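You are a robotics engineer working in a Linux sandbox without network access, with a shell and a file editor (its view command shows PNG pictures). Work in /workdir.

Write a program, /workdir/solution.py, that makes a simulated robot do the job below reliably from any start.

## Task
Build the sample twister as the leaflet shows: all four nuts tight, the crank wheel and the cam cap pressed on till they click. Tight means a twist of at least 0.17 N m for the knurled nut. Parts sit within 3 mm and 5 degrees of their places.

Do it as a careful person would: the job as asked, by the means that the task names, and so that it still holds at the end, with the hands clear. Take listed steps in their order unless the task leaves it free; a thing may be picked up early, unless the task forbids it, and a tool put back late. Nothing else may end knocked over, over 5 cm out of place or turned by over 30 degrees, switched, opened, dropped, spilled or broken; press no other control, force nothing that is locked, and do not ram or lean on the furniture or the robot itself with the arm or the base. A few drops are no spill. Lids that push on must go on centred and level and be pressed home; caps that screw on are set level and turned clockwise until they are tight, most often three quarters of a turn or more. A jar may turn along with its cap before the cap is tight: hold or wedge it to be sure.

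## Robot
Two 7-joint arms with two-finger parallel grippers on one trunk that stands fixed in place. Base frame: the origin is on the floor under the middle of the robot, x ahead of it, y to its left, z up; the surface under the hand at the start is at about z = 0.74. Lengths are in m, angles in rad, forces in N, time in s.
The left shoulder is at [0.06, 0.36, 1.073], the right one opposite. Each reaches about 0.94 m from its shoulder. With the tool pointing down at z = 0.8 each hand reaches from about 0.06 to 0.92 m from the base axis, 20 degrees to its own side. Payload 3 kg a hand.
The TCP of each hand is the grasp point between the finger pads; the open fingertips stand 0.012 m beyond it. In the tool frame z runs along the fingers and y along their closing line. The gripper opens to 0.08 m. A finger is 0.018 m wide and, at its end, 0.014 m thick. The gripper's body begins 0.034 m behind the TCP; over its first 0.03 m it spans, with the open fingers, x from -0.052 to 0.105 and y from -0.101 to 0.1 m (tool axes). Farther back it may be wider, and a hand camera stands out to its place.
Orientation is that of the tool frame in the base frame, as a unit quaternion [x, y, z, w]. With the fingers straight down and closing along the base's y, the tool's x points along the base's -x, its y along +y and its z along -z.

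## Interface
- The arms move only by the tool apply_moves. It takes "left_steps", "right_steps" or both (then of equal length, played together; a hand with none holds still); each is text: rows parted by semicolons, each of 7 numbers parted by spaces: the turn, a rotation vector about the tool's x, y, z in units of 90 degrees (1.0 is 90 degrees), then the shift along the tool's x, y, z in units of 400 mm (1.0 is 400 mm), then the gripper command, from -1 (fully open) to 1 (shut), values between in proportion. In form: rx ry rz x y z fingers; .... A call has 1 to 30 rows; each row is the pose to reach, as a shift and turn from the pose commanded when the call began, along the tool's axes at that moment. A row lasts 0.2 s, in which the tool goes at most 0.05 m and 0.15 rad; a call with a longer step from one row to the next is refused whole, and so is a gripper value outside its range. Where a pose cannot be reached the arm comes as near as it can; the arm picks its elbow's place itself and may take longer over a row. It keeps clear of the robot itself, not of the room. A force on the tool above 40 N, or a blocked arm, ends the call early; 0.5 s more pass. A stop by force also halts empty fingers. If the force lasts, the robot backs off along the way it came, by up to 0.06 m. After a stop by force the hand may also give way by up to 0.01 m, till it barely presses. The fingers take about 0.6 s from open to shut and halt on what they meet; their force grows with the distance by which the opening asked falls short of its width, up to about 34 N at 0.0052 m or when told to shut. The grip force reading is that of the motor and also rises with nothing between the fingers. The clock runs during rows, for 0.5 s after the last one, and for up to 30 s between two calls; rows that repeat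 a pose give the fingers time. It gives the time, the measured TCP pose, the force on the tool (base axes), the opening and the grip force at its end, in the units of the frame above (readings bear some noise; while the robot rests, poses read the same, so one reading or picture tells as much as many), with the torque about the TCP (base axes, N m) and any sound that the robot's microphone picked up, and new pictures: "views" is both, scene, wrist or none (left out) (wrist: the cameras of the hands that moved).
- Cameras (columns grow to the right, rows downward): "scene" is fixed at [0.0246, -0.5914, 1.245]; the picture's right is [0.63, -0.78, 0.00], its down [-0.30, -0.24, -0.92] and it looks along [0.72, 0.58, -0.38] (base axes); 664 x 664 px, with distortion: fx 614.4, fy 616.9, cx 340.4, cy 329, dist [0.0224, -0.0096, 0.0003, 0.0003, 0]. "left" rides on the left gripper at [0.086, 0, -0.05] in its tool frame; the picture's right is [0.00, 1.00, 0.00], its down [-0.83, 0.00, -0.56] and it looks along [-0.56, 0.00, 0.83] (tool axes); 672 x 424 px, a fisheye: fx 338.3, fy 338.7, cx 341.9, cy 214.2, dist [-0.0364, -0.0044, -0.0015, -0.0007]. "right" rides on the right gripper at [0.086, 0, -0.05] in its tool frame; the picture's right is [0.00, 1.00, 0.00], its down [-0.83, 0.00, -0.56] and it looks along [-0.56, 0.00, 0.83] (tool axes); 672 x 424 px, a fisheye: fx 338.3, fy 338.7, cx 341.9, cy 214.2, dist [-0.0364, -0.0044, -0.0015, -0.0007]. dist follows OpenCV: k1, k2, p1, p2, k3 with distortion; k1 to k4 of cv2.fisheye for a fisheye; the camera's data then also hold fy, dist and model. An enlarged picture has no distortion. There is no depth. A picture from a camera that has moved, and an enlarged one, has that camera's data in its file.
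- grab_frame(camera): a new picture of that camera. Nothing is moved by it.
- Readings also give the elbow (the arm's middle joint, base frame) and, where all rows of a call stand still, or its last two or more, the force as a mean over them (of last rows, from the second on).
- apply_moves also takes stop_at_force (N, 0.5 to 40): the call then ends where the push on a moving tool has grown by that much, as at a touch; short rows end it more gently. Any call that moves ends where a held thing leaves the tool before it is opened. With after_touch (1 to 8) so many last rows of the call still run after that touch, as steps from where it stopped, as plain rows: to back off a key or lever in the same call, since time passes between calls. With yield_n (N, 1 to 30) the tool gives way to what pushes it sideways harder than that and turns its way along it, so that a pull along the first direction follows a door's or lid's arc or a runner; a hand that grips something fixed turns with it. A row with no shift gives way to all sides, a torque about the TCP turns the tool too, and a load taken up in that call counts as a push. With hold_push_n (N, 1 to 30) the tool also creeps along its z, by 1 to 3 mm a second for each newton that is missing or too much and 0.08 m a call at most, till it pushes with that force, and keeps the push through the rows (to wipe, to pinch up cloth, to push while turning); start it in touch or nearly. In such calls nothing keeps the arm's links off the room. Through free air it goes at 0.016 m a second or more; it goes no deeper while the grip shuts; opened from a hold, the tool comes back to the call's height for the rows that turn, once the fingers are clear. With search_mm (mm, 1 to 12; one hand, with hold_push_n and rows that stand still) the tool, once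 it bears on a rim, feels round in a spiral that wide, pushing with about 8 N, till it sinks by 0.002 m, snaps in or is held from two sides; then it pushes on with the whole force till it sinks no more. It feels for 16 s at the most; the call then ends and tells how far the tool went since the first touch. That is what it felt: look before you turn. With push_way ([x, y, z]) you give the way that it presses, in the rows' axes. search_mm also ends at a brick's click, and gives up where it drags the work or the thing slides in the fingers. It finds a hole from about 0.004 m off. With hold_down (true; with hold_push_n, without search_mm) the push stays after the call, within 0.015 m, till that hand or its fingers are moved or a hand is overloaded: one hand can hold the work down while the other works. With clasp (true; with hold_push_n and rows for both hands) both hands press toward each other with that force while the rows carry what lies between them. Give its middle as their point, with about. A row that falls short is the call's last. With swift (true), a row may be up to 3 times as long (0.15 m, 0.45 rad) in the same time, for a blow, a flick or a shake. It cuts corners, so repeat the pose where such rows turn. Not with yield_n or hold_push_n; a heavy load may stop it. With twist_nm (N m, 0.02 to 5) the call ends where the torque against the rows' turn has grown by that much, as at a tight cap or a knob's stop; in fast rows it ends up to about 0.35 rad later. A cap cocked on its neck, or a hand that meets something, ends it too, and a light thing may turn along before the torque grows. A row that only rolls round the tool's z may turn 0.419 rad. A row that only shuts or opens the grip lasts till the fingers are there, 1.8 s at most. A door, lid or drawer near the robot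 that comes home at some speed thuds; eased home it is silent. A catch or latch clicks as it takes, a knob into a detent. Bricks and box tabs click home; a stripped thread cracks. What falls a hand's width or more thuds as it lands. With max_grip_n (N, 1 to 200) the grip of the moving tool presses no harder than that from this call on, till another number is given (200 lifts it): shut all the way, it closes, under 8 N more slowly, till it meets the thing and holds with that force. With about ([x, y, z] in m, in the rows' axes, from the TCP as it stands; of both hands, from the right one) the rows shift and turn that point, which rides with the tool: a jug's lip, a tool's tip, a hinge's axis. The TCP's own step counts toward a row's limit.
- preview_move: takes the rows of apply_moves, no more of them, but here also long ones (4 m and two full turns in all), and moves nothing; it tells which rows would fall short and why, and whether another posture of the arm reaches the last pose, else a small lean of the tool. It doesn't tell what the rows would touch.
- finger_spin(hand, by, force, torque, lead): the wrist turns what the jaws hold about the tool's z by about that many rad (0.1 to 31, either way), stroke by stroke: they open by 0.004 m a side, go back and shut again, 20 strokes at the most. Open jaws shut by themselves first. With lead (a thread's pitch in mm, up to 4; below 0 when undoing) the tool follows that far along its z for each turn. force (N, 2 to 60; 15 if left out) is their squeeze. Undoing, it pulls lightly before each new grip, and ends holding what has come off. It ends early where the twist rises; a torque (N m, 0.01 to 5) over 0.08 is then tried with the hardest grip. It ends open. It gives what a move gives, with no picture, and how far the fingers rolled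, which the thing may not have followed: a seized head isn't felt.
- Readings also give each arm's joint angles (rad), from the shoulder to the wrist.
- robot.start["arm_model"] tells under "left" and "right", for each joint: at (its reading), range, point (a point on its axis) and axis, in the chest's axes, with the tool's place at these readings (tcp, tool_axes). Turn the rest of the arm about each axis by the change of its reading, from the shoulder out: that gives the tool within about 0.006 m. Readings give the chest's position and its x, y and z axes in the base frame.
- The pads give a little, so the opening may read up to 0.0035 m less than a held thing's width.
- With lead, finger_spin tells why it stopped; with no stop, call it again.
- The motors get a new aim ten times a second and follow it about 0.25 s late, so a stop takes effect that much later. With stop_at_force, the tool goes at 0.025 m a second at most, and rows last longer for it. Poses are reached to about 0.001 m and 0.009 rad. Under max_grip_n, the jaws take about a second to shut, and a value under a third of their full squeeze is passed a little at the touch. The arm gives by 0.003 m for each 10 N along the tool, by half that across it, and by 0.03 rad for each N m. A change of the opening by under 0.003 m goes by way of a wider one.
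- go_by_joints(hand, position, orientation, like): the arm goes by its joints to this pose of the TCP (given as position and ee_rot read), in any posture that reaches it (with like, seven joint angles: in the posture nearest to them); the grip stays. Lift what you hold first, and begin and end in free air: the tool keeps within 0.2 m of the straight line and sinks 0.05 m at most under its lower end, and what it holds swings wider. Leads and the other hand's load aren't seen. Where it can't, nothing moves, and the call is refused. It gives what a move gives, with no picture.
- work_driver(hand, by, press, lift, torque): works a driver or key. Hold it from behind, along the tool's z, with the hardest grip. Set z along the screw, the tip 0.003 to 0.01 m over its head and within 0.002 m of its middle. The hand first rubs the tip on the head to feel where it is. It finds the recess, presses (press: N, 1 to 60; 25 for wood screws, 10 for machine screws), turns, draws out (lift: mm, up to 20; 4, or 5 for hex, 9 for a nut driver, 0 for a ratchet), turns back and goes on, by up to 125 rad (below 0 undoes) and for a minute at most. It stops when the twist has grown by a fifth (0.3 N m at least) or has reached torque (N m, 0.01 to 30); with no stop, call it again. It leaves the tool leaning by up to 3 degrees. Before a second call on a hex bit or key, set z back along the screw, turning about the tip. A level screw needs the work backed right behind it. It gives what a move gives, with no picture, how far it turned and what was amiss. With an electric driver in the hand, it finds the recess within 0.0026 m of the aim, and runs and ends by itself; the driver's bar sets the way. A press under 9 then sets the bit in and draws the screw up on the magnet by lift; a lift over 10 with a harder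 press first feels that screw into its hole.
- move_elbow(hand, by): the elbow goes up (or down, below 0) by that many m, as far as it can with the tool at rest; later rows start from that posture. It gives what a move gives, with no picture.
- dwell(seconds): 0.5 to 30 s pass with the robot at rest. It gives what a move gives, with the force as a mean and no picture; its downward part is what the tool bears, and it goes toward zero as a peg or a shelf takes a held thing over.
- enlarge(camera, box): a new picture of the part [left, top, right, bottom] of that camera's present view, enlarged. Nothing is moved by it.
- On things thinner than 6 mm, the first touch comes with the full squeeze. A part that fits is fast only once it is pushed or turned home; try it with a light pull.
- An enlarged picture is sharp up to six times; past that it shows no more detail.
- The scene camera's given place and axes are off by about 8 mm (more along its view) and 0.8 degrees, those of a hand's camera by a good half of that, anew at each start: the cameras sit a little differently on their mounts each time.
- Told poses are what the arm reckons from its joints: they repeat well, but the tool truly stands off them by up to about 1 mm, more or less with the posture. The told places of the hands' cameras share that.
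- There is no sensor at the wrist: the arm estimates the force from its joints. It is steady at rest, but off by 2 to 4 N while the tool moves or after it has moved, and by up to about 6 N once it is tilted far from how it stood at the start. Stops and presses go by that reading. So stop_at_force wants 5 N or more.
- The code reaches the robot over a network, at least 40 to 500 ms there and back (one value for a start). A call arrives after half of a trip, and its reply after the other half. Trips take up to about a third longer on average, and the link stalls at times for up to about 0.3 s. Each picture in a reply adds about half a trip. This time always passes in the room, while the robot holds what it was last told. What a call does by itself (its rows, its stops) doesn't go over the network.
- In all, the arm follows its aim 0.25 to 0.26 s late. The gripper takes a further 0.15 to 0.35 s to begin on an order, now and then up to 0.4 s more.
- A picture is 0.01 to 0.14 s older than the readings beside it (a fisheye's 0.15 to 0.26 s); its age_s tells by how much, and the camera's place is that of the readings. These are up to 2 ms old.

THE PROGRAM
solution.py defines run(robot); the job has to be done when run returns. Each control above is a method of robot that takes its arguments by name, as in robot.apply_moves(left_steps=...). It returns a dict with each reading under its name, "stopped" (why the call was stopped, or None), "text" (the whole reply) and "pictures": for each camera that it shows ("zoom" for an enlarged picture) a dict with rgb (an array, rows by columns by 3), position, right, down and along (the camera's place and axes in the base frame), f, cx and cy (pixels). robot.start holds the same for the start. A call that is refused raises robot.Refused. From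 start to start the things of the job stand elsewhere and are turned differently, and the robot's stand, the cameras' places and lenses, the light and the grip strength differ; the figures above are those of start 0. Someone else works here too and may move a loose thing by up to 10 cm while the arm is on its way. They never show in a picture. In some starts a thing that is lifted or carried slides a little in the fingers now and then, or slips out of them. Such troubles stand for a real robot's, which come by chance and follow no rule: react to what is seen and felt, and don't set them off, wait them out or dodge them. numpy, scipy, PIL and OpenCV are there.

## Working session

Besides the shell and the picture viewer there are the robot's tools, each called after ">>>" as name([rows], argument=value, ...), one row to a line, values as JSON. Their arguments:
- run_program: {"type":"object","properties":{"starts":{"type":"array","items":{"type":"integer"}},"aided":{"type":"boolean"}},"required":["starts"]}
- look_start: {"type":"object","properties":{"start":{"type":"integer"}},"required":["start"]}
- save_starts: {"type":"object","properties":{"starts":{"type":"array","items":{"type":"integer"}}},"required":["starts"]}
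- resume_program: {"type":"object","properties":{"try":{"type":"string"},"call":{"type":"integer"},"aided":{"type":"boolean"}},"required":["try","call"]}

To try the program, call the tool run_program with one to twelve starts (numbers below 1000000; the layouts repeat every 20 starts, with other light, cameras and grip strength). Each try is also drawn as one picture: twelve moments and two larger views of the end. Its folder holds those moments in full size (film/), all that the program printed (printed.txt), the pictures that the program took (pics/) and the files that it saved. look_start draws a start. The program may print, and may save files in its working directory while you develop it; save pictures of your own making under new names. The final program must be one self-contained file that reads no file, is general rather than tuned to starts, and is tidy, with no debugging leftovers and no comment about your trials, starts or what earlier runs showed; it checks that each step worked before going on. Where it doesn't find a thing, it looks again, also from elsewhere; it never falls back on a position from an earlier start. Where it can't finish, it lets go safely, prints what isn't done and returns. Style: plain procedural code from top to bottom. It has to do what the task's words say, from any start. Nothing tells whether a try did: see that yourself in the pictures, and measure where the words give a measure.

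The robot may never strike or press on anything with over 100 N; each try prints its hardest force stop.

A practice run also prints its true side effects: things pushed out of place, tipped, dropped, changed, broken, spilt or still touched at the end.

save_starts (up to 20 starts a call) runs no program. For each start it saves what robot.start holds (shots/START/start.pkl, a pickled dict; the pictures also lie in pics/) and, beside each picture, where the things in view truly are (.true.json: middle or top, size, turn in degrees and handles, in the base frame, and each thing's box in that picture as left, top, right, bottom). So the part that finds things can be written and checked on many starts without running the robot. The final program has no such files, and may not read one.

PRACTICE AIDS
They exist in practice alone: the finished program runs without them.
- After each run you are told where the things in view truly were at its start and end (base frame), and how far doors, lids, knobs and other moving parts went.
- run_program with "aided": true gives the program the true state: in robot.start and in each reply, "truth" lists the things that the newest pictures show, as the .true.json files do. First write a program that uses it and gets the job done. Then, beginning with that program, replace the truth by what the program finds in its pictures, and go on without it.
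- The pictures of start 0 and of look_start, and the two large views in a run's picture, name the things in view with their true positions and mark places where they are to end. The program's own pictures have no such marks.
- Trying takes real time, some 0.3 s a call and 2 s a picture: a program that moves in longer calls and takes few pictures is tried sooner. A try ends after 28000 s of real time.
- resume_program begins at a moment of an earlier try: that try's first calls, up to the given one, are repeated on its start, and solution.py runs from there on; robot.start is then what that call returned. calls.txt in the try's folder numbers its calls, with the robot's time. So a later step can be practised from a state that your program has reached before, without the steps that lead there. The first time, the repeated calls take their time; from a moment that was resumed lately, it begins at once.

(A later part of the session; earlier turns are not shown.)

>>> run_program(starts=[0,1,2,3,5,6,8,11,15,18], aided=true)

```text
start 0: the program ran to its end; ended at 36 s after 21 calls; force stops 0; side effects: none; picture: runs/007_start0/film.png
truly, at the start (base frame, m): twister bed middle [0.826, 0.053, 0.788], turned -104.0 degrees; bearing block middle [0.721, -0.187, 0.771], turned -90.0 degrees; bearing cover middle [0.828, -0.187, 0.76], turned -90.0 degrees; bearing block middle [0.721, -0.242, 0.771], turned -90.0 degrees; bearing cover middle [0.828, -0.242, 0.76], turned -90.0 degrees; twister shaft middle [0.631, -0.262, 0.764], turned 0.0 degrees; tailstock slide middle [0.656, 0.31, 0.781], turned -90.0 degrees; tailstock spring middle [0.647, 0.435, 0.759], turned 180.0 degrees; brass jaw middle [0.746, 0.31, 0.757], turned -90.0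 degrees; cam lever middle [0.781, 0.425, 0.756], turned -90.0 degrees; knurled nut middle [0.846, -0.307, 0.757], turned -90.0 degrees; knurled nut middle [0.794, -0.307, 0.757], turned -90.0 degrees; knurled nut middle [0.846, -0.367, 0.757], turned -90.0 degrees; knurled nut middle [0.731, -0.307, 0.757], turned -90.0 degrees; red crank wheel middle [0.749, -0.385, 0.778], turned 180.0 degrees; black cam cap middle [0.821, 0.31, 0.757], turned -90.0 degrees
truly, at the end (base frame, m): twister bed middle [0.826, 0.053, 0.788], turned -104.0 degrees; bearing block middle [0.721, -0.187, 0.771], turned -90.0 degrees; bearing cover middle [0.828, -0.187, 0.76], turned -90.0 degrees; bearing block middle [0.721, -0.242, 0.771], turned -90.0 degrees; bearing cover middle [0.828, -0.242, 0.76], turned -90.0 degrees; twister shaft middle [0.631, -0.262, 0.764], turned 0.0 degrees; tailstock slide middle [0.656, 0.31, 0.781], turned -90.0 degrees; tailstock spring middle [0.647, 0.435, 0.759], turned 180.0 degrees; brass jaw middle [0.746, 0.31, 0.757], turned -90.0 degrees; cam lever middle [0.781, 0.425, 0.756], turned -90.0 degrees; knurled nut middle [0.846, -0.307, 0.757], turned -90.0 degrees; knurled nut middle [0.794, -0.307, 0.757], turned -90.0 degrees; knurled nut middle [0.846, -0.367, 0.757], turned -90.0 degrees; knurled nut middle [0.731, -0.307, 0.757], turned -90.0 degrees; red crank wheel middle [0.749, -0.385, 0.778], turned 180.0 degrees; black cam cap middle [0.821, 0.31, 0.757], turned -90.0 degrees
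left [728. 361.] [137. 122.] 0.0
right [ 726. -283.] [122. 137.] 90.0
 t=6.7 p=[ 683.  -283.5  959.2] yaw=-0.0 F=[-1.4, 0.0, 2.4] M=[-0.16, -0.13, -0.14] w=79.9 gf=0.1 stop=None {}
 t=10.1 p=[ 693.1 -226.2  932.6] yaw=-60.1 F=[-2.6, -1.8, 4.0] M=[0.15, -0.22, 0.02] w=79.9 gf=0.0 stop=None {}
 t=15.1 p=[ 693.7 -339.5  932.9] yaw=60.0 F=[-1.8, -0.4, 0.9] M=[0.04, -0.15, -0.1] w=79.9 gf=0.1 stop=None {}
 t=20.4 p=[685.9 361.  958.9] yaw=-0.2 F=[-0.3, -0.4, 0.1] M=[0.01, -0.11, 0.14] w=79.9 gf=0.0 stop=None {}
 t=23.9 p=[695.7 304.  933.1] yaw=60.1 F=[-0.5, 0.5, 0.5] M=[0.06, -0.01, -0.06] w=79.9 gf=0.0 stop=None {}
 t=28.9 p=[694.6 417.6 932.3] yaw=-60.0 F=[-0.2, -2.0, -0.1] M=[0.1, 0.07, -0.07] w=79.9 gf=0.1 stop=None {}
 t=32.5 p=[700.9  49.9 971.9] yaw=-0.0 F=[-0.1, -0.2, 0.3] M=[0.15, -0.09, -0.09] w=79.9 gf=0.1 stop=None {}
 t=35.1 p=[788.1  75.  900.2] yaw=-30.0 F=[-0.5, 0.5, -0.3] M=[-0.1, -0.18, 0.01] w=79.9 gf=0.0 stop=None {}

start 1: the program ran to its end; ended at 37 s after 21 calls; force stops 0; side effects: none; picture: runs/007_start1/film.png
truly, at the start (base frame, m): twister bed middle [0.879, 0.026, 0.788], turned -69.0 degrees; bearing block middle [0.721, -0.185, 0.771], turned -90.0 degrees; bearing cover middle [0.828, -0.185, 0.76], turned -90.0 degrees; bearing block middle [0.721, -0.24, 0.771], turned -90.0 degrees; bearing cover middle [0.828, -0.24, 0.76], turned -90.0 degrees; twister shaft middle [0.631, -0.26, 0.764], turned 0.0 degrees; tailstock slide middle [0.656, 0.303, 0.781], turned -96.0 degrees; tailstock spring middle [0.659, 0.428, 0.759], turned 174.0 degrees; brass jaw middle [0.745, 0.294, 0.757], turned -96.0 degrees; cam lever middle [0.791, 0.405, 0.756], turned -96.0 degrees; knurled nut middle [0.846,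 -0.305, 0.757], turned -90.0 degrees; knurled nut middle [0.794, -0.305, 0.757], turned -90.0 degrees; knurled nut middle [0.846, -0.365, 0.757], turned -90.0 degrees; knurled nut middle [0.731, -0.305, 0.757], turned -90.0 degrees; red crank wheel middle [0.749, -0.383, 0.778], turned 180.0 degrees; black cam cap middle [0.82, 0.286, 0.757], turned -96.0 degrees
truly, at the end (base frame, m): twister bed middle [0.879, 0.026, 0.788], turned -69.0 degrees; bearing block middle [0.721, -0.185, 0.771], turned -90.0 degrees; bearing cover middle [0.828, -0.185, 0.76], turned -90.0 degrees; bearing block middle [0.721, -0.24, 0.771], turned -90.0 degrees; bearing cover middle [0.828, -0.24, 0.76], turned -90.0 degrees; twister shaft middle [0.631, -0.26, 0.764], turned 0.0 degrees; tailstock slide middle [0.656, 0.303, 0.781], turned -96.0 degrees; tailstock spring middle [0.659, 0.428, 0.759], turned 174.0 degrees; brass jaw middle [0.745, 0.294, 0.757], turned -96.0 degrees; cam lever middle [0.791, 0.405, 0.756], turned -96.0 degrees; knurled nut middle [0.846, -0.305, 0.757], turned -90.0 degrees; knurled nut middle [0.794, -0.305, 0.757], turned -90.0 degrees; knurled nut middle [0.846, -0.365, 0.757], turned -90.0 degrees; knurled nut middle [0.731, -0.305, 0.757], turned -90.0 degrees; red crank wheel middle [0.749, -0.383, 0.778], turned 180.0 degrees; black cam cap middle [0.82, 0.286, 0.757], turned -96.0 degrees
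left [735.11 343.55] [125.82 141.66] 83.8
right [ 733. -280.] [123. 138.] 90.0
 t=7.2 p=[ 690.8 -279.9  958.8] yaw=0.3 F=[-0.2, -0.7, 1.8] M=[-0.01, 0.01, 0.02] w=80.1 gf=0.1 stop=None {}
 t=10.8 p=[ 700.8 -223.1  932.7] yaw=-60.2 F=[-1.0, -1.0, 0.3] M=[0.21, 0.08, -0.15] w=80.1 gf=0.0 stop=None {}
 t=16.1 p=[ 699.7 -336.9  933. ] yaw=59.9 F=[0.9, 0.1, 0.6] M=[0.1, 0.33, -0.09] w=80.1 gf=0.1 stop=None {}
 t=21.5 p=[692.2 343.6 959.5] yaw=0.0 F=[-0.9, 1.3, 0.4] M=[0.04, -0.24, 0.08] w=80.1 gf=0.0 stop=None {}
 t=25.1 p=[701.9 287.3 932.2] yaw=60.0 F=[0.3, -0.4, -1.3] M=[0.21, 0.16, -0.04] w=80.1 gf=0.1 stop=None {}
 t=30.2 p=[703.1 399.7 932.2] yaw=-60.1 F=[-1.7, -0.5, 0.2] M=[-0.07, -0.19, 0.02] w=80.1 gf=0.1 stop=None {}
 t=33.9 p=[700.9  50.3 974.5] yaw=0.1 F=[0.8, -0.3, -0.2] M=[0.15, -0.02, 0.08] w=80.1 gf=0.1 stop=None {}
 t=36.1 p=[802.3  48.3 920.6] yaw=-22.0 F=[-0.5, 0.3, 0.0] M=[-0.01, -0.18, -0.01] w=80.1 gf=0.0 stop=None {}

start 2: the program ran to its end; ended at 29 s after 21 calls; force stops 0; side effects: none; picture: runs/007_start2/film.png
truly, at the start (base frame, m): twister bed middle [0.844, 0.057, 0.788], turned -91.0 degrees; bearing block middle [0.721, -0.185, 0.771], turned -90.0 degrees; bearing cover middle [0.828, -0.185, 0.76], turned -90.0 degrees; bearing block middle [0.721, -0.24, 0.771], turned -90.0 degrees; bearing cover middle [0.828, -0.24, 0.76], turned -90.0 degrees; twister shaft middle [0.631, -0.26, 0.764], turned 0.0 degrees; tailstock slide middle [0.668, 0.291, 0.781], turned -90.0 degrees; tailstock spring middle [0.658, 0.416, 0.759], turned -180.0 degrees; brass jaw middle [0.758, 0.292, 0.757], turned -90.0 degrees; cam lever middle [0.792, 0.407, 0.756], turned -90.0 degrees; knurled nut middle [0.846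, -0.305, 0.757], turned -90.0 degrees; knurled nut middle [0.794, -0.305, 0.757], turned -90.0 degrees; knurled nut middle [0.846, -0.365, 0.757], turned -90.0 degrees; knurled nut middle [0.731, -0.305, 0.757], turned -90.0 degrees; red crank wheel middle [0.749, -0.383, 0.778], turned 180.0 degrees; black cam cap middle [0.833, 0.292, 0.757], turned -90.0 degrees
truly, at the end (base frame, m): twister bed middle [0.844, 0.057, 0.788], turned -91.0 degrees; bearing block middle [0.721, -0.185, 0.771], turned -90.0 degrees; bearing cover middle [0.828, -0.185, 0.76], turned -90.0 degrees; bearing block middle [0.721, -0.24, 0.771], turned -90.0 degrees; bearing cover middle [0.828, -0.24, 0.76], turned -90.0 degrees; twister shaft middle [0.631, -0.26, 0.764], turned 0.0 degrees; tailstock slide middle [0.668, 0.291, 0.781], turned -90.0 degrees; tailstock spring middle [0.658, 0.416, 0.759], turned -180.0 degrees; brass jaw middle [0.758, 0.292, 0.757], turned -90.0 degrees; cam lever middle [0.792, 0.407, 0.756], turned -90.0 degrees; knurled nut middle [0.846, -0.305, 0.757], turned -90.0 degrees; knurled nut middle [0.794, -0.305, 0.757], turned -90.0 degrees; knurled nut middle [0.846, -0.365, 0.757], turned -90.0 degrees; knurled nut middle [0.731, -0.305, 0.757], turned -90.0 degrees; red crank wheel middle [0.749, -0.383, 0.778], turned 180.0 degrees; black cam cap middle [0.833, 0.292, 0.757], turned -90.0 degrees
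left [739.65 339.57] [140.51 124.49] 0.5
right [ 725. -284.] [127. 142.] 90.0
 t=5.7 p=[ 682.4 -284.3  959.3] yaw=-0.2 F=[-2.9, 0.8, -0.6] M=[0.16, -0.2, 0.19] w=79.9 gf=0.0 stop=None {}
 t=8.5 p=[ 692.  -226.9  933.3] yaw=-59.7 F=[-1.2, 0.2, 0.6] M=[0.12, -0.03, 0.16] w=79.9 gf=0.1 stop=None {}
 t=12.8 p=[ 692.3 -340.5  932.1] yaw=60.0 F=[-1.0, 1.7, 0.1] M=[-0.13, 0.01, -0.1] w=79.9 gf=0.1 stop=None {}
 t=17.2 p=[696.7 339.8 960.1] yaw=-0.0 F=[-0.5, 0.3, -0.6] M=[-0.04, -0.17, -0.01] w=79.9 gf=0.0 stop=None {}
 t=20.1 p=[707.1 282.9 932.9] yaw=59.7 F=[-0.4, -0.1, 0.6] M=[0.05, -0.05, 0.06] w=79.9 gf=0.0 stop=None {}
 t=24.3 p=[706.  396.5 932.3] yaw=-59.5 F=[0.2, -0.8, -0.2] M=[-0.01, -0.11, -0.14] w=79.9 gf=0.1 stop=None {}
 t=27.2 p=[699.5  49.4 972.9] yaw=-0.2 F=[-0.6, 0.7, 0.5] M=[-0.25, -0.06, -0.07] w=79.9 gf=0.0 stop=None {}
 t=29.2 p=[806.4  79.  899.6] yaw=-30.1 F=[-1.3, -0.9, 0.9] M=[0.1, -0.09, 0.03] w=79.9 gf=0.2 stop=None {}

start 3: the program ran to its end; ended at 37 s after 21 calls; force stops 0; side effects: none; picture: runs/007_start3/film.png
truly, at the start (base frame, m): twister bed middle [0.844, 0.041, 0.788], turned -102.0 degrees; bearing block middle [0.716, -0.184, 0.771], turned -87.0 degrees; bearing cover middle [0.823, -0.178, 0.76], turned -87.0 degrees; bearing block middle [0.719, -0.239, 0.771], turned -87.0 degrees; bearing cover middle [0.826, -0.233, 0.76], turned -87.0 degrees; twister shaft middle [0.63, -0.264, 0.764], turned 3.0 degrees; tailstock slide middle [0.661, 0.294, 0.781], turned -87.0 degrees; tailstock spring middle [0.645, 0.418, 0.759], turned -177.0 degrees; brass jaw middle [0.751, 0.298, 0.757], turned -87.0 degrees; cam lever middle [0.779, 0.415, 0.756], turned -87.0 degrees; knurled nut middle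 [0.848, -0.297, 0.757], turned -87.0 degrees; knurled nut middle [0.796, -0.3, 0.757], turned -87.0 degrees; knurled nut middle [0.851, -0.357, 0.757], turned -87.0 degrees; knurled nut middle [0.733, -0.303, 0.757], turned -87.0 degrees; red crank wheel middle [0.756, -0.38, 0.778], turned -177.0 degrees; black cam cap middle [0.826, 0.302, 0.757], turned -87.0 degrees
truly, at the end (base frame, m): twister bed middle [0.844, 0.041, 0.788], turned -102.0 degrees; bearing block middle [0.716, -0.184, 0.771], turned -87.0 degrees; bearing cover middle [0.823, -0.178, 0.76], turned -87.0 degrees; bearing block middle [0.719, -0.239, 0.771], turned -87.0 degrees; bearing cover middle [0.826, -0.233, 0.76], turned -87.0 degrees; twister shaft middle [0.63, -0.264, 0.764], turned 3.0 degrees; tailstock slide middle [0.661, 0.294, 0.781], turned -87.0 degrees; tailstock spring middle [0.645, 0.418, 0.759], turned -177.0 degrees; brass jaw middle [0.751, 0.298, 0.757], turned -87.0 degrees; cam lever middle [0.779, 0.415, 0.756], turned -87.0 degrees; knurled nut middle [0.848, -0.297, 0.757], turned -87.0 degrees; knurled nut middle [0.796, -0.3, 0.757], turned -87.0 degrees; knurled nut middle [0.851, -0.357, 0.757], turned -87.0 degrees; knurled nut middle [0.733, -0.303, 0.757], turned -87.0 degrees; red crank wheel middle [0.756, -0.38, 0.778], turned -177.0 degrees; black cam cap middle [0.826, 0.302, 0.757], turned -87.0 degrees
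left [732.71 351.89] [141.23 126.1 ] 2.8
right [ 736.49 -293.12] [145.98 129.09] 2.8
 t=7.2 p=[ 693.5 -292.8  959.2] yaw=0.2 F=[-1.7, 0.0, -0.2] M=[0.09, -0.24, 0.08] w=80.1 gf=0.1 stop=None {}
 t=10.9 p=[ 704.  -236.7  932.6] yaw=-60.1 F=[-1.7, -0.5, -1.0] M=[0.11, -0.36, 0.04] w=80.1 gf=0.1 stop=None {}
 t=15.9 p=[ 703.5 -350.1  932.9] yaw=59.9 F=[-0.8, 0.9, 0.7] M=[-0.13, -0.09, -0.01] w=80.1 gf=0.1 stop=None {}
 t=21.5 p=[690.5 351.6 959.2] yaw=-0.1 F=[-2.6, 0.2, 0.5] M=[0.12, -0.13, -0.01] w=80.1 gf=0.2 stop=None {}
 t=24.9 p=[699.7 294.6 932.8] yaw=60.1 F=[-2.8, 1.1, 0.2] M=[-0.11, -0.26, 0.07] w=80.1 gf=0.1 stop=None {}
 t=30.1 p=[700.3 409.  931.6] yaw=-60.0 F=[-0.9, 0.6, -1.1] M=[0.08, -0.08, 0.13] w=80.1 gf=0.1 stop=None {}
 t=33.7 p=[699.4  50.3 973.2] yaw=-0.1 F=[-0.2, 0.9, 0.8] M=[-0.02, 0.01, -0.06] w=80.1 gf=0.0 stop=None {}
 t=36.5 p=[807.   62.2 901.1] yaw=-30.0 F=[-1.3, 0.3, 0.5] M=[0.08, -0.02, 0.06] w=80.1 gf=0.0 stop=None {}

start 5: the program ran to its end; ended at 30 s after 21 calls; force stops 0; side effects: none; picture: runs/007_start5/film.png
truly, at the start (base frame, m): twister bed middle [0.827, 0.038, 0.788], turned -101.0 degrees; bearing block middle [0.719, -0.179, 0.771], turned -93.0 degrees; bearing cover middle [0.825, -0.184, 0.76], turned -93.0 degrees; bearing block middle [0.716, -0.234, 0.771], turned -93.0 degrees; bearing cover middle [0.823, -0.239, 0.76], turned -93.0 degrees; twister shaft middle [0.625, -0.249, 0.764], turned -3.0 degrees; tailstock slide middle [0.655, 0.287, 0.781], turned -92.0 degrees; tailstock spring middle [0.649, 0.412, 0.759], turned 178.0 degrees; brass jaw middle [0.745, 0.284, 0.757], turned -92.0 degrees; cam lever middle [0.783, 0.398, 0.756], turned -92.0 degrees; knurled nut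 middle [0.837, -0.305, 0.757], turned -93.0 degrees; knurled nut middle [0.785, -0.302, 0.757], turned -93.0 degrees; knurled nut middle [0.834, -0.365, 0.757], turned -93.0 degrees; knurled nut middle [0.722, -0.299, 0.757], turned -93.0 degrees; red crank wheel middle [0.737, -0.378, 0.778], turned 177.0 degrees; black cam cap middle [0.82, 0.282, 0.757], turned -92.0 degrees
truly, at the end (base frame, m): twister bed middle [0.827, 0.038, 0.788], turned -101.0 degrees; bearing block middle [0.719, -0.179, 0.771], turned -93.0 degrees; bearing cover middle [0.825, -0.184, 0.76], turned -93.0 degrees; bearing block middle [0.716, -0.234, 0.771], turned -93.0 degrees; bearing cover middle [0.823, -0.239, 0.76], turned -93.0 degrees; twister shaft middle [0.625, -0.249, 0.764], turned -3.0 degrees; tailstock slide middle [0.655, 0.287, 0.781], turned -92.0 degrees; tailstock spring middle [0.649, 0.412, 0.759], turned 178.0 degrees; brass jaw middle [0.745, 0.284, 0.757], turned -92.0 degrees; cam lever middle [0.783, 0.398, 0.756], turned -92.0 degrees; knurled nut middle [0.837, -0.305, 0.757], turned -93.0 degrees; knurled nut middle [0.785, -0.302, 0.757], turned -93.0 degrees; knurled nut middle [0.834, -0.365, 0.757], turned -93.0 degrees; knurled nut middle [0.722, -0.299, 0.757], turned -93.0 degrees; red crank wheel middle [0.737, -0.378, 0.778], turned 177.0 degrees; black cam cap middle [0.82, 0.282, 0.757], turned -92.0 degrees
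left [735.58 338.16] [128.76 145.75] 88.8
right [ 728.19 -282.57] [126.92 143.26] 87.5
 t=5.4 p=[ 686.2 -282.7  959.1] yaw=0.2 F=[-1.9, -0.1, 0.7] M=[-0.27, -0.01, 0.03] w=80.0 gf=0.1 stop=None {}
 t=8.3 p=[ 695.4 -226.1  932.8] yaw=-60.3 F=[-1.9, -0.6, 2.6] M=[-0.06, -0.18, -0.05] w=80.0 gf=0.0 stop=None {}
 t=12.7 p=[ 695.5 -338.8  932.3] yaw=59.8 F=[-2.6, 0.9, 0.6] M=[-0.45, -0.32, 0.09] w=80.0 gf=0.1 stop=None {}
 t=17.4 p=[692.7 338.8 959.4] yaw=-0.1 F=[0.8, -0.6, -1.2] M=[0.02, 0.17, 0.0] w=80.0 gf=0.0 stop=None {}
 t=20.2 p=[702.9 281.1 932.5] yaw=60.1 F=[0.2, -0.4, -0.5] M=[-0.12, 0.2, 0.07] w=80.0 gf=0.2 stop=None {}
 t=24.6 p=[702.6 395.4 932. ] yaw=-59.7 F=[1.5, -0.8, 0.7] M=[0.02, 0.27, 0.15] w=80.0 gf=0.0 stop=None {}
 t=27.5 p=[700.   49.5 972.3] yaw=-0.1 F=[0.4, -0.6, -1.1] M=[-0.01, 0.06, 0.11] w=80.0 gf=0.0 stop=None {}
 t=29.5 p=[789.3  59.3 900.3] yaw=-29.9 F=[-1.5, -1.0, -1.7] M=[-0.05, -0.17, 0.17] w=80.0 gf=0.0 stop=None {}

start 6: the program ran to its end; ended at 32 s after 21 calls; force stops 0; side effects: none; picture: runs/007_start6/film.png
truly, at the start (base frame, m): twister bed middle [0.866, 0.038, 0.788], turned -96.0 degrees; bearing block middle [0.73, -0.177, 0.771], turned -96.0 degrees; bearing cover middle [0.837, -0.188, 0.76], turned -96.0 degrees; bearing block middle [0.724, -0.232, 0.771], turned -96.0 degrees; bearing cover middle [0.831, -0.243, 0.76], turned -96.0 degrees; twister shaft middle [0.633, -0.242, 0.764], turned -6.0 degrees; tailstock slide middle [0.652, 0.285, 0.781], turned -90.0 degrees; tailstock spring middle [0.643, 0.41, 0.759], turned 180.0 degrees; brass jaw middle [0.742, 0.285, 0.757], turned -90.0 degrees; cam lever middle [0.777, 0.399, 0.756], turned -90.0 degrees; knurled nut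 middle [0.842, -0.31, 0.757], turned -96.0 degrees; knurled nut middle [0.79, -0.304, 0.757], turned -96.0 degrees; knurled nut middle [0.836, -0.369, 0.757], turned -96.0 degrees; knurled nut middle [0.728, -0.298, 0.757], turned -96.0 degrees; red crank wheel middle [0.738, -0.377, 0.778], turned 174.0 degrees; black cam cap middle [0.817, 0.284, 0.757], turned -90.0 degrees
truly, at the end (base frame, m): twister bed middle [0.866, 0.038, 0.788], turned -96.0 degrees; bearing block middle [0.73, -0.177, 0.771], turned -96.0 degrees; bearing cover middle [0.837, -0.188, 0.76], turned -96.0 degrees; bearing block middle [0.724, -0.232, 0.771], turned -96.0 degrees; bearing cover middle [0.831, -0.243, 0.76], turned -96.0 degrees; twister shaft middle [0.633, -0.242, 0.764], turned -6.0 degrees; tailstock slide middle [0.652, 0.285, 0.781], turned -90.0 degrees; tailstock spring middle [0.643, 0.41, 0.759], turned 180.0 degrees; brass jaw middle [0.742, 0.285, 0.757], turned -90.0 degrees; cam lever middle [0.777, 0.399, 0.756], turned -90.0 degrees; knurled nut middle [0.842, -0.31, 0.757], turned -96.0 degrees; knurled nut middle [0.79, -0.304, 0.757], turned -96.0 degrees; knurled nut middle [0.836, -0.369, 0.757], turned -96.0 degrees; knurled nut middle [0.728, -0.298, 0.757], turned -96.0 degrees; red crank wheel middle [0.738, -0.377, 0.778], turned 174.0 degrees; black cam cap middle [0.817, 0.284, 0.757], turned -90.0 degrees
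left [731. 345.] [142. 126.] 0.0
right [ 740.05 -277.51] [128.97 145.77] 84.2
 t=6.4 p=[ 697.3 -277.4  958.9] yaw=0.2 F=[0.3, -0.2, -1.0] M=[-0.06, 0.12, -0.06] w=79.9 gf=0.1 stop=None {}
 t=9.5 p=[ 707.3 -220.2  932.6] yaw=-59.9 F=[-0.1, 0.9, -1.0] M=[-0.15, 0.17, -0.07] w=79.9 gf=0.1 stop=None {}
 t=14.0 p=[ 707.4 -334.8  932.7] yaw=60.0 F=[-0.2, 0.4, -0.3] M=[-0.08, 0.0, 0.12] w=79.9 gf=0.0 stop=None {}
 t=19.1 p=[688.5 345.5 959.8] yaw=-0.0 F=[0.0, 0.8, 0.5] M=[-0.14, 0.06, -0.08] w=79.9 gf=0.0 stop=None {}
 t=22.2 p=[697.6 287.9 932.4] yaw=59.8 F=[-0.5, 0.4, -0.2] M=[-0.07, 0.19, 0.09] w=79.9 gf=0.2 stop=None {}
 t=26.7 p=[698.6 401.8 932. ] yaw=-59.9 F=[0.4, -1.2, -0.8] M=[0.11, 0.12, 0.03] w=79.9 gf=0.1 stop=None {}
 t=29.9 p=[700.1  50.2 972.2] yaw=0.1 F=[0.2, -0.9, -0.5] M=[-0.05, 0.23, 0.03] w=79.9 gf=0.1 stop=None {}
 t=31.9 p=[806.7  58.6 912.3] yaw=-25.0 F=[-0.3, -0.1, 0.2] M=[-0.13, -0.02, 0.07] w=79.9 gf=0.0 stop=None {}

start 8: the program ran to its end; ended at 35 s after 21 calls; force stops 0; side effects: none; picture: runs/007_start8/film.png
truly, at the start (base frame, m): twister bed middle [0.851, 0.035, 0.788], turned -103.0 degrees; bearing block middle [0.721, -0.185, 0.771], turned -90.0 degrees; bearing cover middle [0.828, -0.185, 0.76], turned -90.0 degrees; bearing block middle [0.721, -0.24, 0.771], turned -90.0 degrees; bearing cover middle [0.828, -0.24, 0.76], turned -90.0 degrees; twister shaft middle [0.631, -0.26, 0.764], turned 0.0 degrees; tailstock slide middle [0.662, 0.307, 0.781], turned -93.0 degrees; tailstock spring middle [0.659, 0.432, 0.759], turned 177.0 degrees; brass jaw middle [0.752, 0.303, 0.757], turned -93.0 degrees; cam lever middle [0.792, 0.416, 0.756], turned -93.0 degrees; knurled nut middle [0.846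, -0.305, 0.757], turned -90.0 degrees; knurled nut middle [0.794, -0.305, 0.757], turned -90.0 degrees; knurled nut middle [0.846, -0.365, 0.757], turned -90.0 degrees; knurled nut middle [0.731, -0.305, 0.757], turned -90.0 degrees; red crank wheel middle [0.749, -0.383, 0.778], turned 180.0 degrees; black cam cap middle [0.827, 0.299, 0.757], turned -93.0 degrees
truly, at the end (base frame, m): twister bed middle [0.851, 0.035, 0.788], turned -103.0 degrees; bearing block middle [0.721, -0.185, 0.771], turned -90.0 degrees; bearing cover middle [0.828, -0.185, 0.76], turned -90.0 degrees; bearing block middle [0.721, -0.24, 0.771], turned -90.0 degrees; bearing cover middle [0.828, -0.24, 0.76], turned -90.0 degrees; twister shaft middle [0.631, -0.26, 0.764], turned 0.0 degrees; tailstock slide middle [0.662, 0.307, 0.781], turned -93.0 degrees; tailstock spring middle [0.659, 0.432, 0.759], turned 177.0 degrees; brass jaw middle [0.752, 0.303, 0.757], turned -93.0 degrees; cam lever middle [0.792, 0.416, 0.756], turned -93.0 degrees; knurled nut middle [0.846, -0.305, 0.757], turned -90.0 degrees; knurled nut middle [0.794, -0.305, 0.757], turned -90.0 degrees; knurled nut middle [0.846, -0.365, 0.757], turned -90.0 degrees; knurled nut middle [0.731, -0.305, 0.757], turned -90.0 degrees; red crank wheel middle [0.749, -0.383, 0.778], turned 180.0 degrees; black cam cap middle [0.827, 0.299, 0.757], turned -93.0 degrees
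left [743.06 356.  ] [125.08 139.47] 86.6
right [ 739. -288.] [127. 144.] 90.0
 t=6.8 p=[ 695.6 -287.9  959.2] yaw=-0.0 F=[-1.3, -1.0, 0.2] M=[0.01, 0.01, 0.04] w=80.2 gf=0.1 stop=None {}
 t=10.1 p=[ 707.1 -231.6  932.9] yaw=-59.9 F=[-2.0, -0.6, -1.0] M=[0.05, -0.06, -0.08] w=80.2 gf=0.1 stop=None {}
 t=14.9 p=[ 705.7 -344.6  932.5] yaw=60.0 F=[-1.4, -2.0, -1.5] M=[0.03, -0.07, 0.07] w=80.2 gf=0.1 stop=None {}
 t=20.0 p=[700.2 356.5 959.6] yaw=-0.0 F=[-0.1, 0.8, -2.5] M=[-0.23, -0.04, 0.18] w=80.2 gf=0.1 stop=None {}
 t=23.4 p=[710.9 298.9 932.3] yaw=59.9 F=[1.2, 1.4, -1.0] M=[-0.15, 0.26, 0.04] w=80.2 gf=0.0 stop=None {}
 t=28.2 p=[709.8 413.1 933.1] yaw=-59.6 F=[1.1, -0.1, -2.8] M=[-0.06, 0.09, -0.02] w=80.2 gf=0.0 stop=None {}
 t=31.7 p=[699.3  49.6 971.3] yaw=-0.1 F=[-1.1, 0.4, -2.9] M=[0.05, -0.1, 0.13] w=80.2 gf=0.0 stop=None {}
 t=34.1 p=[806.9  56.7 904.1] yaw=-28.8 F=[0.7, 0.7, -3.4] M=[-0.02, 0.08, 0.1] w=80.2 gf=0.0 stop=None {}

start 11: the program ran to its end; ended at 30 s after 21 calls; force stops 0; side effects: none; picture: runs/007_start11/film.png
truly, at the start (base frame, m): twister bed middle [0.833, 0.066, 0.788], turned -102.0 degrees; bearing block middle [0.726, -0.177, 0.771], turned -95.0 degrees; bearing cover middle [0.833, -0.186, 0.76], turned -95.0 degrees; bearing block middle [0.722, -0.232, 0.771], turned -95.0 degrees; bearing cover middle [0.828, -0.241, 0.76], turned -95.0 degrees; twister shaft middle [0.63, -0.245, 0.764], turned -5.0 degrees; tailstock slide middle [0.653, 0.312, 0.781], turned -91.0 degrees; tailstock spring middle [0.646, 0.437, 0.759], turned 179.0 degrees; brass jaw middle [0.743, 0.311, 0.757], turned -91.0 degrees; cam lever middle [0.779, 0.425, 0.756], turned -91.0 degrees; knurled nut middle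 [0.841, -0.307, 0.757], turned -95.0 degrees; knurled nut middle [0.789, -0.303, 0.757], turned -95.0 degrees; knurled nut middle [0.836, -0.367, 0.757], turned -95.0 degrees; knurled nut middle [0.727, -0.298, 0.757], turned -95.0 degrees; red crank wheel middle [0.739, -0.377, 0.778], turned 175.0 degrees; black cam cap middle [0.818, 0.31, 0.757], turned -91.0 degrees
truly, at the end (base frame, m): twister bed middle [0.833, 0.066, 0.788], turned -102.0 degrees; bearing block middle [0.726, -0.177, 0.771], turned -95.0 degrees; bearing cover middle [0.833, -0.186, 0.76], turned -95.0 degrees; bearing block middle [0.722, -0.232, 0.771], turned -95.0 degrees; bearing cover middle [0.828, -0.241, 0.76], turned -95.0 degrees; twister shaft middle [0.63, -0.245, 0.764], turned -5.0 degrees; tailstock slide middle [0.653, 0.312, 0.781], turned -91.0 degrees; tailstock spring middle [0.646, 0.437, 0.759], turned 179.0 degrees; brass jaw middle [0.743, 0.311, 0.757], turned -91.0 degrees; cam lever middle [0.779, 0.425, 0.756], turned -91.0 degrees; knurled nut middle [0.841, -0.307, 0.757], turned -95.0 degrees; knurled nut middle [0.789, -0.303, 0.757], turned -95.0 degrees; knurled nut middle [0.836, -0.367, 0.757], turned -95.0 degrees; knurled nut middle [0.727, -0.298, 0.757], turned -95.0 degrees; red crank wheel middle [0.739, -0.377, 0.778], turned 175.0 degrees; black cam cap middle [0.818, 0.31, 0.757], turned -91.0 degrees
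left [729.39 373.88] [131.91 147.62] 89.2
right [ 733.7  -272.51] [124.96 141.63] 85.6
 t=5.6 p=[ 691.7 -272.5  958.6] yaw=0.2 F=[-0.1, 0.1, 0.3] M=[0.0, 0.17, 0.07] w=80.0 gf=0.0 stop=None {}
 t=8.5 p=[ 700.5 -215.3  932.5] yaw=-60.2 F=[0.0, -0.6, 0.4] M=[0.01, 0.08, 0.09] w=80.0 gf=0.1 stop=None {}
 t=13.0 p=[ 701.7 -329.4  933. ] yaw=59.8 F=[0.4, 2.3, -0.8] M=[-0.28, 0.14, 0.13] w=80.0 gf=0.1 stop=None {}
 t=17.5 p=[686.2 373.7 959.5] yaw=-0.0 F=[-0.8, -0.2, -0.2] M=[0.17, 0.08, -0.21] w=80.0 gf=0.0 stop=None {}
 t=20.4 p=[696.8 317.  932.9] yaw=60.1 F=[-0.1, 0.8, 0.2] M=[-0.19, 0.13, -0.07] w=80.0 gf=0.0 stop=None {}
 t=24.9 p=[697.3 430.6 932.3] yaw=-60.1 F=[0.0, -0.5, -0.8] M=[0.02, 0.04, -0.11] w=80.0 gf=0.0 stop=None {}
 t=28.1 p=[700.   50.  973.1] yaw=-0.2 F=[-0.9, 0.3, 0.0] M=[-0.25, 0.13, -0.1] w=80.0 gf=0.1 stop=None {}
 t=30.2 p=[795.6  88.7 899.9] yaw=-29.9 F=[-2.0, -1.4, -0.6] M=[0.01, -0.03, 0.03] w=80.0 gf=0.0 stop=None {}

start 15: the program ran to its end; ended at 30 s after 21 calls; force stops 0; side effects: none; picture: runs/007_start15/film.png
truly, at the start (base frame, m): twister bed middle [0.846, 0.022, 0.788], turned -61.0 degrees; bearing block middle [0.716, -0.194, 0.771], turned -90.0 degrees; bearing cover middle [0.823, -0.195, 0.76], turned -90.0 degrees; bearing block middle [0.716, -0.249, 0.771], turned -90.0 degrees; bearing cover middle [0.823, -0.25, 0.76], turned -90.0 degrees; twister shaft middle [0.626, -0.269, 0.764], turned -1.0 degrees; tailstock slide middle [0.665, 0.302, 0.781], turned -88.0 degrees; tailstock spring middle [0.652, 0.427, 0.759], turned -178.0 degrees; brass jaw middle [0.755, 0.305, 0.757], turned -88.0 degrees; cam lever middle [0.786, 0.421, 0.756], turned -88.0 degrees; knurled nut middle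 [0.841, -0.315, 0.757], turned -90.0 degrees; knurled nut middle [0.789, -0.315, 0.757], turned -90.0 degrees; knurled nut middle [0.84, -0.375, 0.757], turned -90.0 degrees; knurled nut middle [0.726, -0.314, 0.757], turned -90.0 degrees; red crank wheel middle [0.743, -0.392, 0.778], turned 179.0 degrees; black cam cap middle [0.83, 0.307, 0.757], turned -88.0 degrees
truly, at the end (base frame, m): twister bed middle [0.846, 0.022, 0.788], turned -61.0 degrees; bearing block middle [0.716, -0.194, 0.771], turned -90.0 degrees; bearing cover middle [0.823, -0.195, 0.76], turned -90.0 degrees; bearing block middle [0.716, -0.249, 0.771], turned -90.0 degrees; bearing cover middle [0.823, -0.25, 0.76], turned -90.0 degrees; twister shaft middle [0.626, -0.269, 0.764], turned -1.0 degrees; tailstock slide middle [0.665, 0.302, 0.781], turned -88.0 degrees; tailstock spring middle [0.652, 0.427, 0.759], turned -178.0 degrees; brass jaw middle [0.755, 0.305, 0.757], turned -88.0 degrees; cam lever middle [0.786, 0.421, 0.756], turned -88.0 degrees; knurled nut middle [0.841, -0.315, 0.757], turned -90.0 degrees; knurled nut middle [0.789, -0.315, 0.757], turned -90.0 degrees; knurled nut middle [0.84, -0.375, 0.757], turned -90.0 degrees; knurled nut middle [0.726, -0.314, 0.757], turned -90.0 degrees; red crank wheel middle [0.743, -0.392, 0.778], turned 179.0 degrees; black cam cap middle [0.83, 0.307, 0.757], turned -88.0 degrees
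left [740.49 353.85] [140.97 125.1 ] 1.2
right [ 734. -295.] [126. 143.] 90.0
 t=5.8 p=[ 691.5 -294.9  959.6] yaw=-0.1 F=[-1.2, -1.0, -0.8] M=[0.07, -0.1, 0.01] w=80.1 gf=0.0 stop=None {}
 t=8.8 p=[ 701.3 -238.2  932.8] yaw=-59.7 F=[-0.7, 0.4, -0.3] M=[0.0, -0.08, -0.07] w=80.1 gf=0.0 stop=None {}
 t=13.1 p=[ 700.5 -351.7  931.7] yaw=59.7 F=[-0.7, -1.4, -0.9] M=[0.04, -0.04, -0.01] w=80.1 gf=0.0 stop=None {}
 t=17.6 p=[697.7 353.9 959.8] yaw=-0.1 F=[0.6, 1.2, -0.1] M=[-0.25, 0.06, 0.1] w=80.1 gf=0.2 stop=None {}
 t=20.5 p=[707.6 297.4 932.2] yaw=60.1 F=[1.9, 0.9, 0.5] M=[-0.12, 0.35, -0.03] w=80.1 gf=0.0 stop=None {}
 t=25.0 p=[707.6 410.5 932.8] yaw=-59.8 F=[-0.1, -0.7, 0.8] M=[0.07, 0.07, -0.07] w=80.1 gf=0.0 stop=None {}
 t=28.1 p=[700.7  50.6 974.1] yaw=0.1 F=[1.8, 0.3, 1.1] M=[-0.03, 0.35, 0.03] w=80.1 gf=0.1 stop=None {}
 t=29.7 p=[801.5  43.4 904.9] yaw=-28.2 F=[0.5, -0.6, 1.3] M=[0.0, 0.16, -0.04] w=80.1 gf=0.0 stop=None {}

start 18: the program ran to its end; ended at 33 s after 21 calls; force stops 0; side effects: none; picture: runs/007_start18/film.png
truly, at the start (base frame, m): twister bed middle [0.816, 0.041, 0.788], turned -104.0 degrees; bearing block middle [0.721, -0.185, 0.771], turned -90.0 degrees; bearing cover middle [0.828, -0.185, 0.76], turned -90.0 degrees; bearing block middle [0.721, -0.24, 0.771], turned -90.0 degrees; bearing cover middle [0.828, -0.24, 0.76], turned -90.0 degrees; twister shaft middle [0.631, -0.26, 0.764], turned 0.0 degrees; tailstock slide middle [0.657, 0.304, 0.781], turned -93.0 degrees; tailstock spring middle [0.655, 0.429, 0.759], turned 177.0 degrees; brass jaw middle [0.747, 0.299, 0.757], turned -93.0 degrees; cam lever middle [0.788, 0.412, 0.756], turned -93.0 degrees; knurled nut middle [0.846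, -0.305, 0.757], turned -90.0 degrees; knurled nut middle [0.794, -0.305, 0.757], turned -90.0 degrees; knurled nut middle [0.846, -0.365, 0.757], turned -90.0 degrees; knurled nut middle [0.731, -0.305, 0.757], turned -90.0 degrees; red crank wheel middle [0.749, -0.383, 0.778], turned 180.0 degrees; black cam cap middle [0.822, 0.295, 0.757], turned -93.0 degrees
truly, at the end (base frame, m): twister bed middle [0.816, 0.041, 0.788], turned -104.0 degrees; bearing block middle [0.721, -0.185, 0.771], turned -90.0 degrees; bearing cover middle [0.828, -0.185, 0.76], turned -90.0 degrees; bearing block middle [0.721, -0.24, 0.771], turned -90.0 degrees; bearing cover middle [0.828, -0.24, 0.76], turned -90.0 degrees; twister shaft middle [0.631, -0.26, 0.764], turned 0.0 degrees; tailstock slide middle [0.657, 0.304, 0.781], turned -93.0 degrees; tailstock spring middle [0.655, 0.429, 0.759], turned 177.0 degrees; brass jaw middle [0.747, 0.299, 0.757], turned -93.0 degrees; cam lever middle [0.788, 0.412, 0.756], turned -93.0 degrees; knurled nut middle [0.846, -0.305, 0.757], turned -90.0 degrees; knurled nut middle [0.794, -0.305, 0.757], turned -90.0 degrees; knurled nut middle [0.846, -0.365, 0.757], turned -90.0 degrees; knurled nut middle [0.731, -0.305, 0.757], turned -90.0 degrees; red crank wheel middle [0.749, -0.383, 0.778], turned 180.0 degrees; black cam cap middle [0.822, 0.295, 0.757], turned -93.0 degrees
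left [729.59 358.03] [125.56 140.63] 86.5
right [ 733. -283.] [126. 142.] 90.0
 t=6.6 p=[ 690.6 -282.6  959.5] yaw=0.3 F=[0.7, 0.1, 1.3] M=[-0.03, 0.0, -0.14] w=80.0 gf=0.0 stop=None {}
 t=9.8 p=[ 700.  -226.8  932.1] yaw=-60.3 F=[-0.4, -1.2, 1.2] M=[0.12, -0.23, -0.1] w=80.0 gf=0.0 stop=None {}
 t=14.6 p=[ 700.6 -339.5  933. ] yaw=60.1 F=[0.5, 0.1, 0.9] M=[0.06, -0.15, -0.15] w=80.0 gf=0.1 stop=None {}
 t=19.4 p=[686.  358.2 959.5] yaw=0.2 F=[-0.9, 1.1, 1.8] M=[-0.19, -0.1, 0.01] w=80.0 gf=0.1 stop=None {}
 t=22.5 p=[696.8 301.  932.6] yaw=60.1 F=[1.1, 0.3, -0.3] M=[-0.1, 0.16, -0.25] w=80.0 gf=0.0 stop=None {}
 t=27.2 p=[697.1 415.2 932.1] yaw=-60.3 F=[-0.5, -1.8, -0.3] M=[0.17, 0.11, -0.07] w=80.0 gf=0.0 stop=None {}
 t=30.6 p=[700.6  50.2 972.8] yaw=-0.1 F=[-0.9, 0.3, -0.6] M=[-0.14, 0.2, -0.13] w=80.0 gf=0.0 stop=None {}
 t=33.0 p=[779.   62.6 900.7] yaw=-29.8 F=[0.1, 0.4, 0.2] M=[-0.2, 0.01, 0.0] w=80.0 gf=0.1 stop=None {}
```

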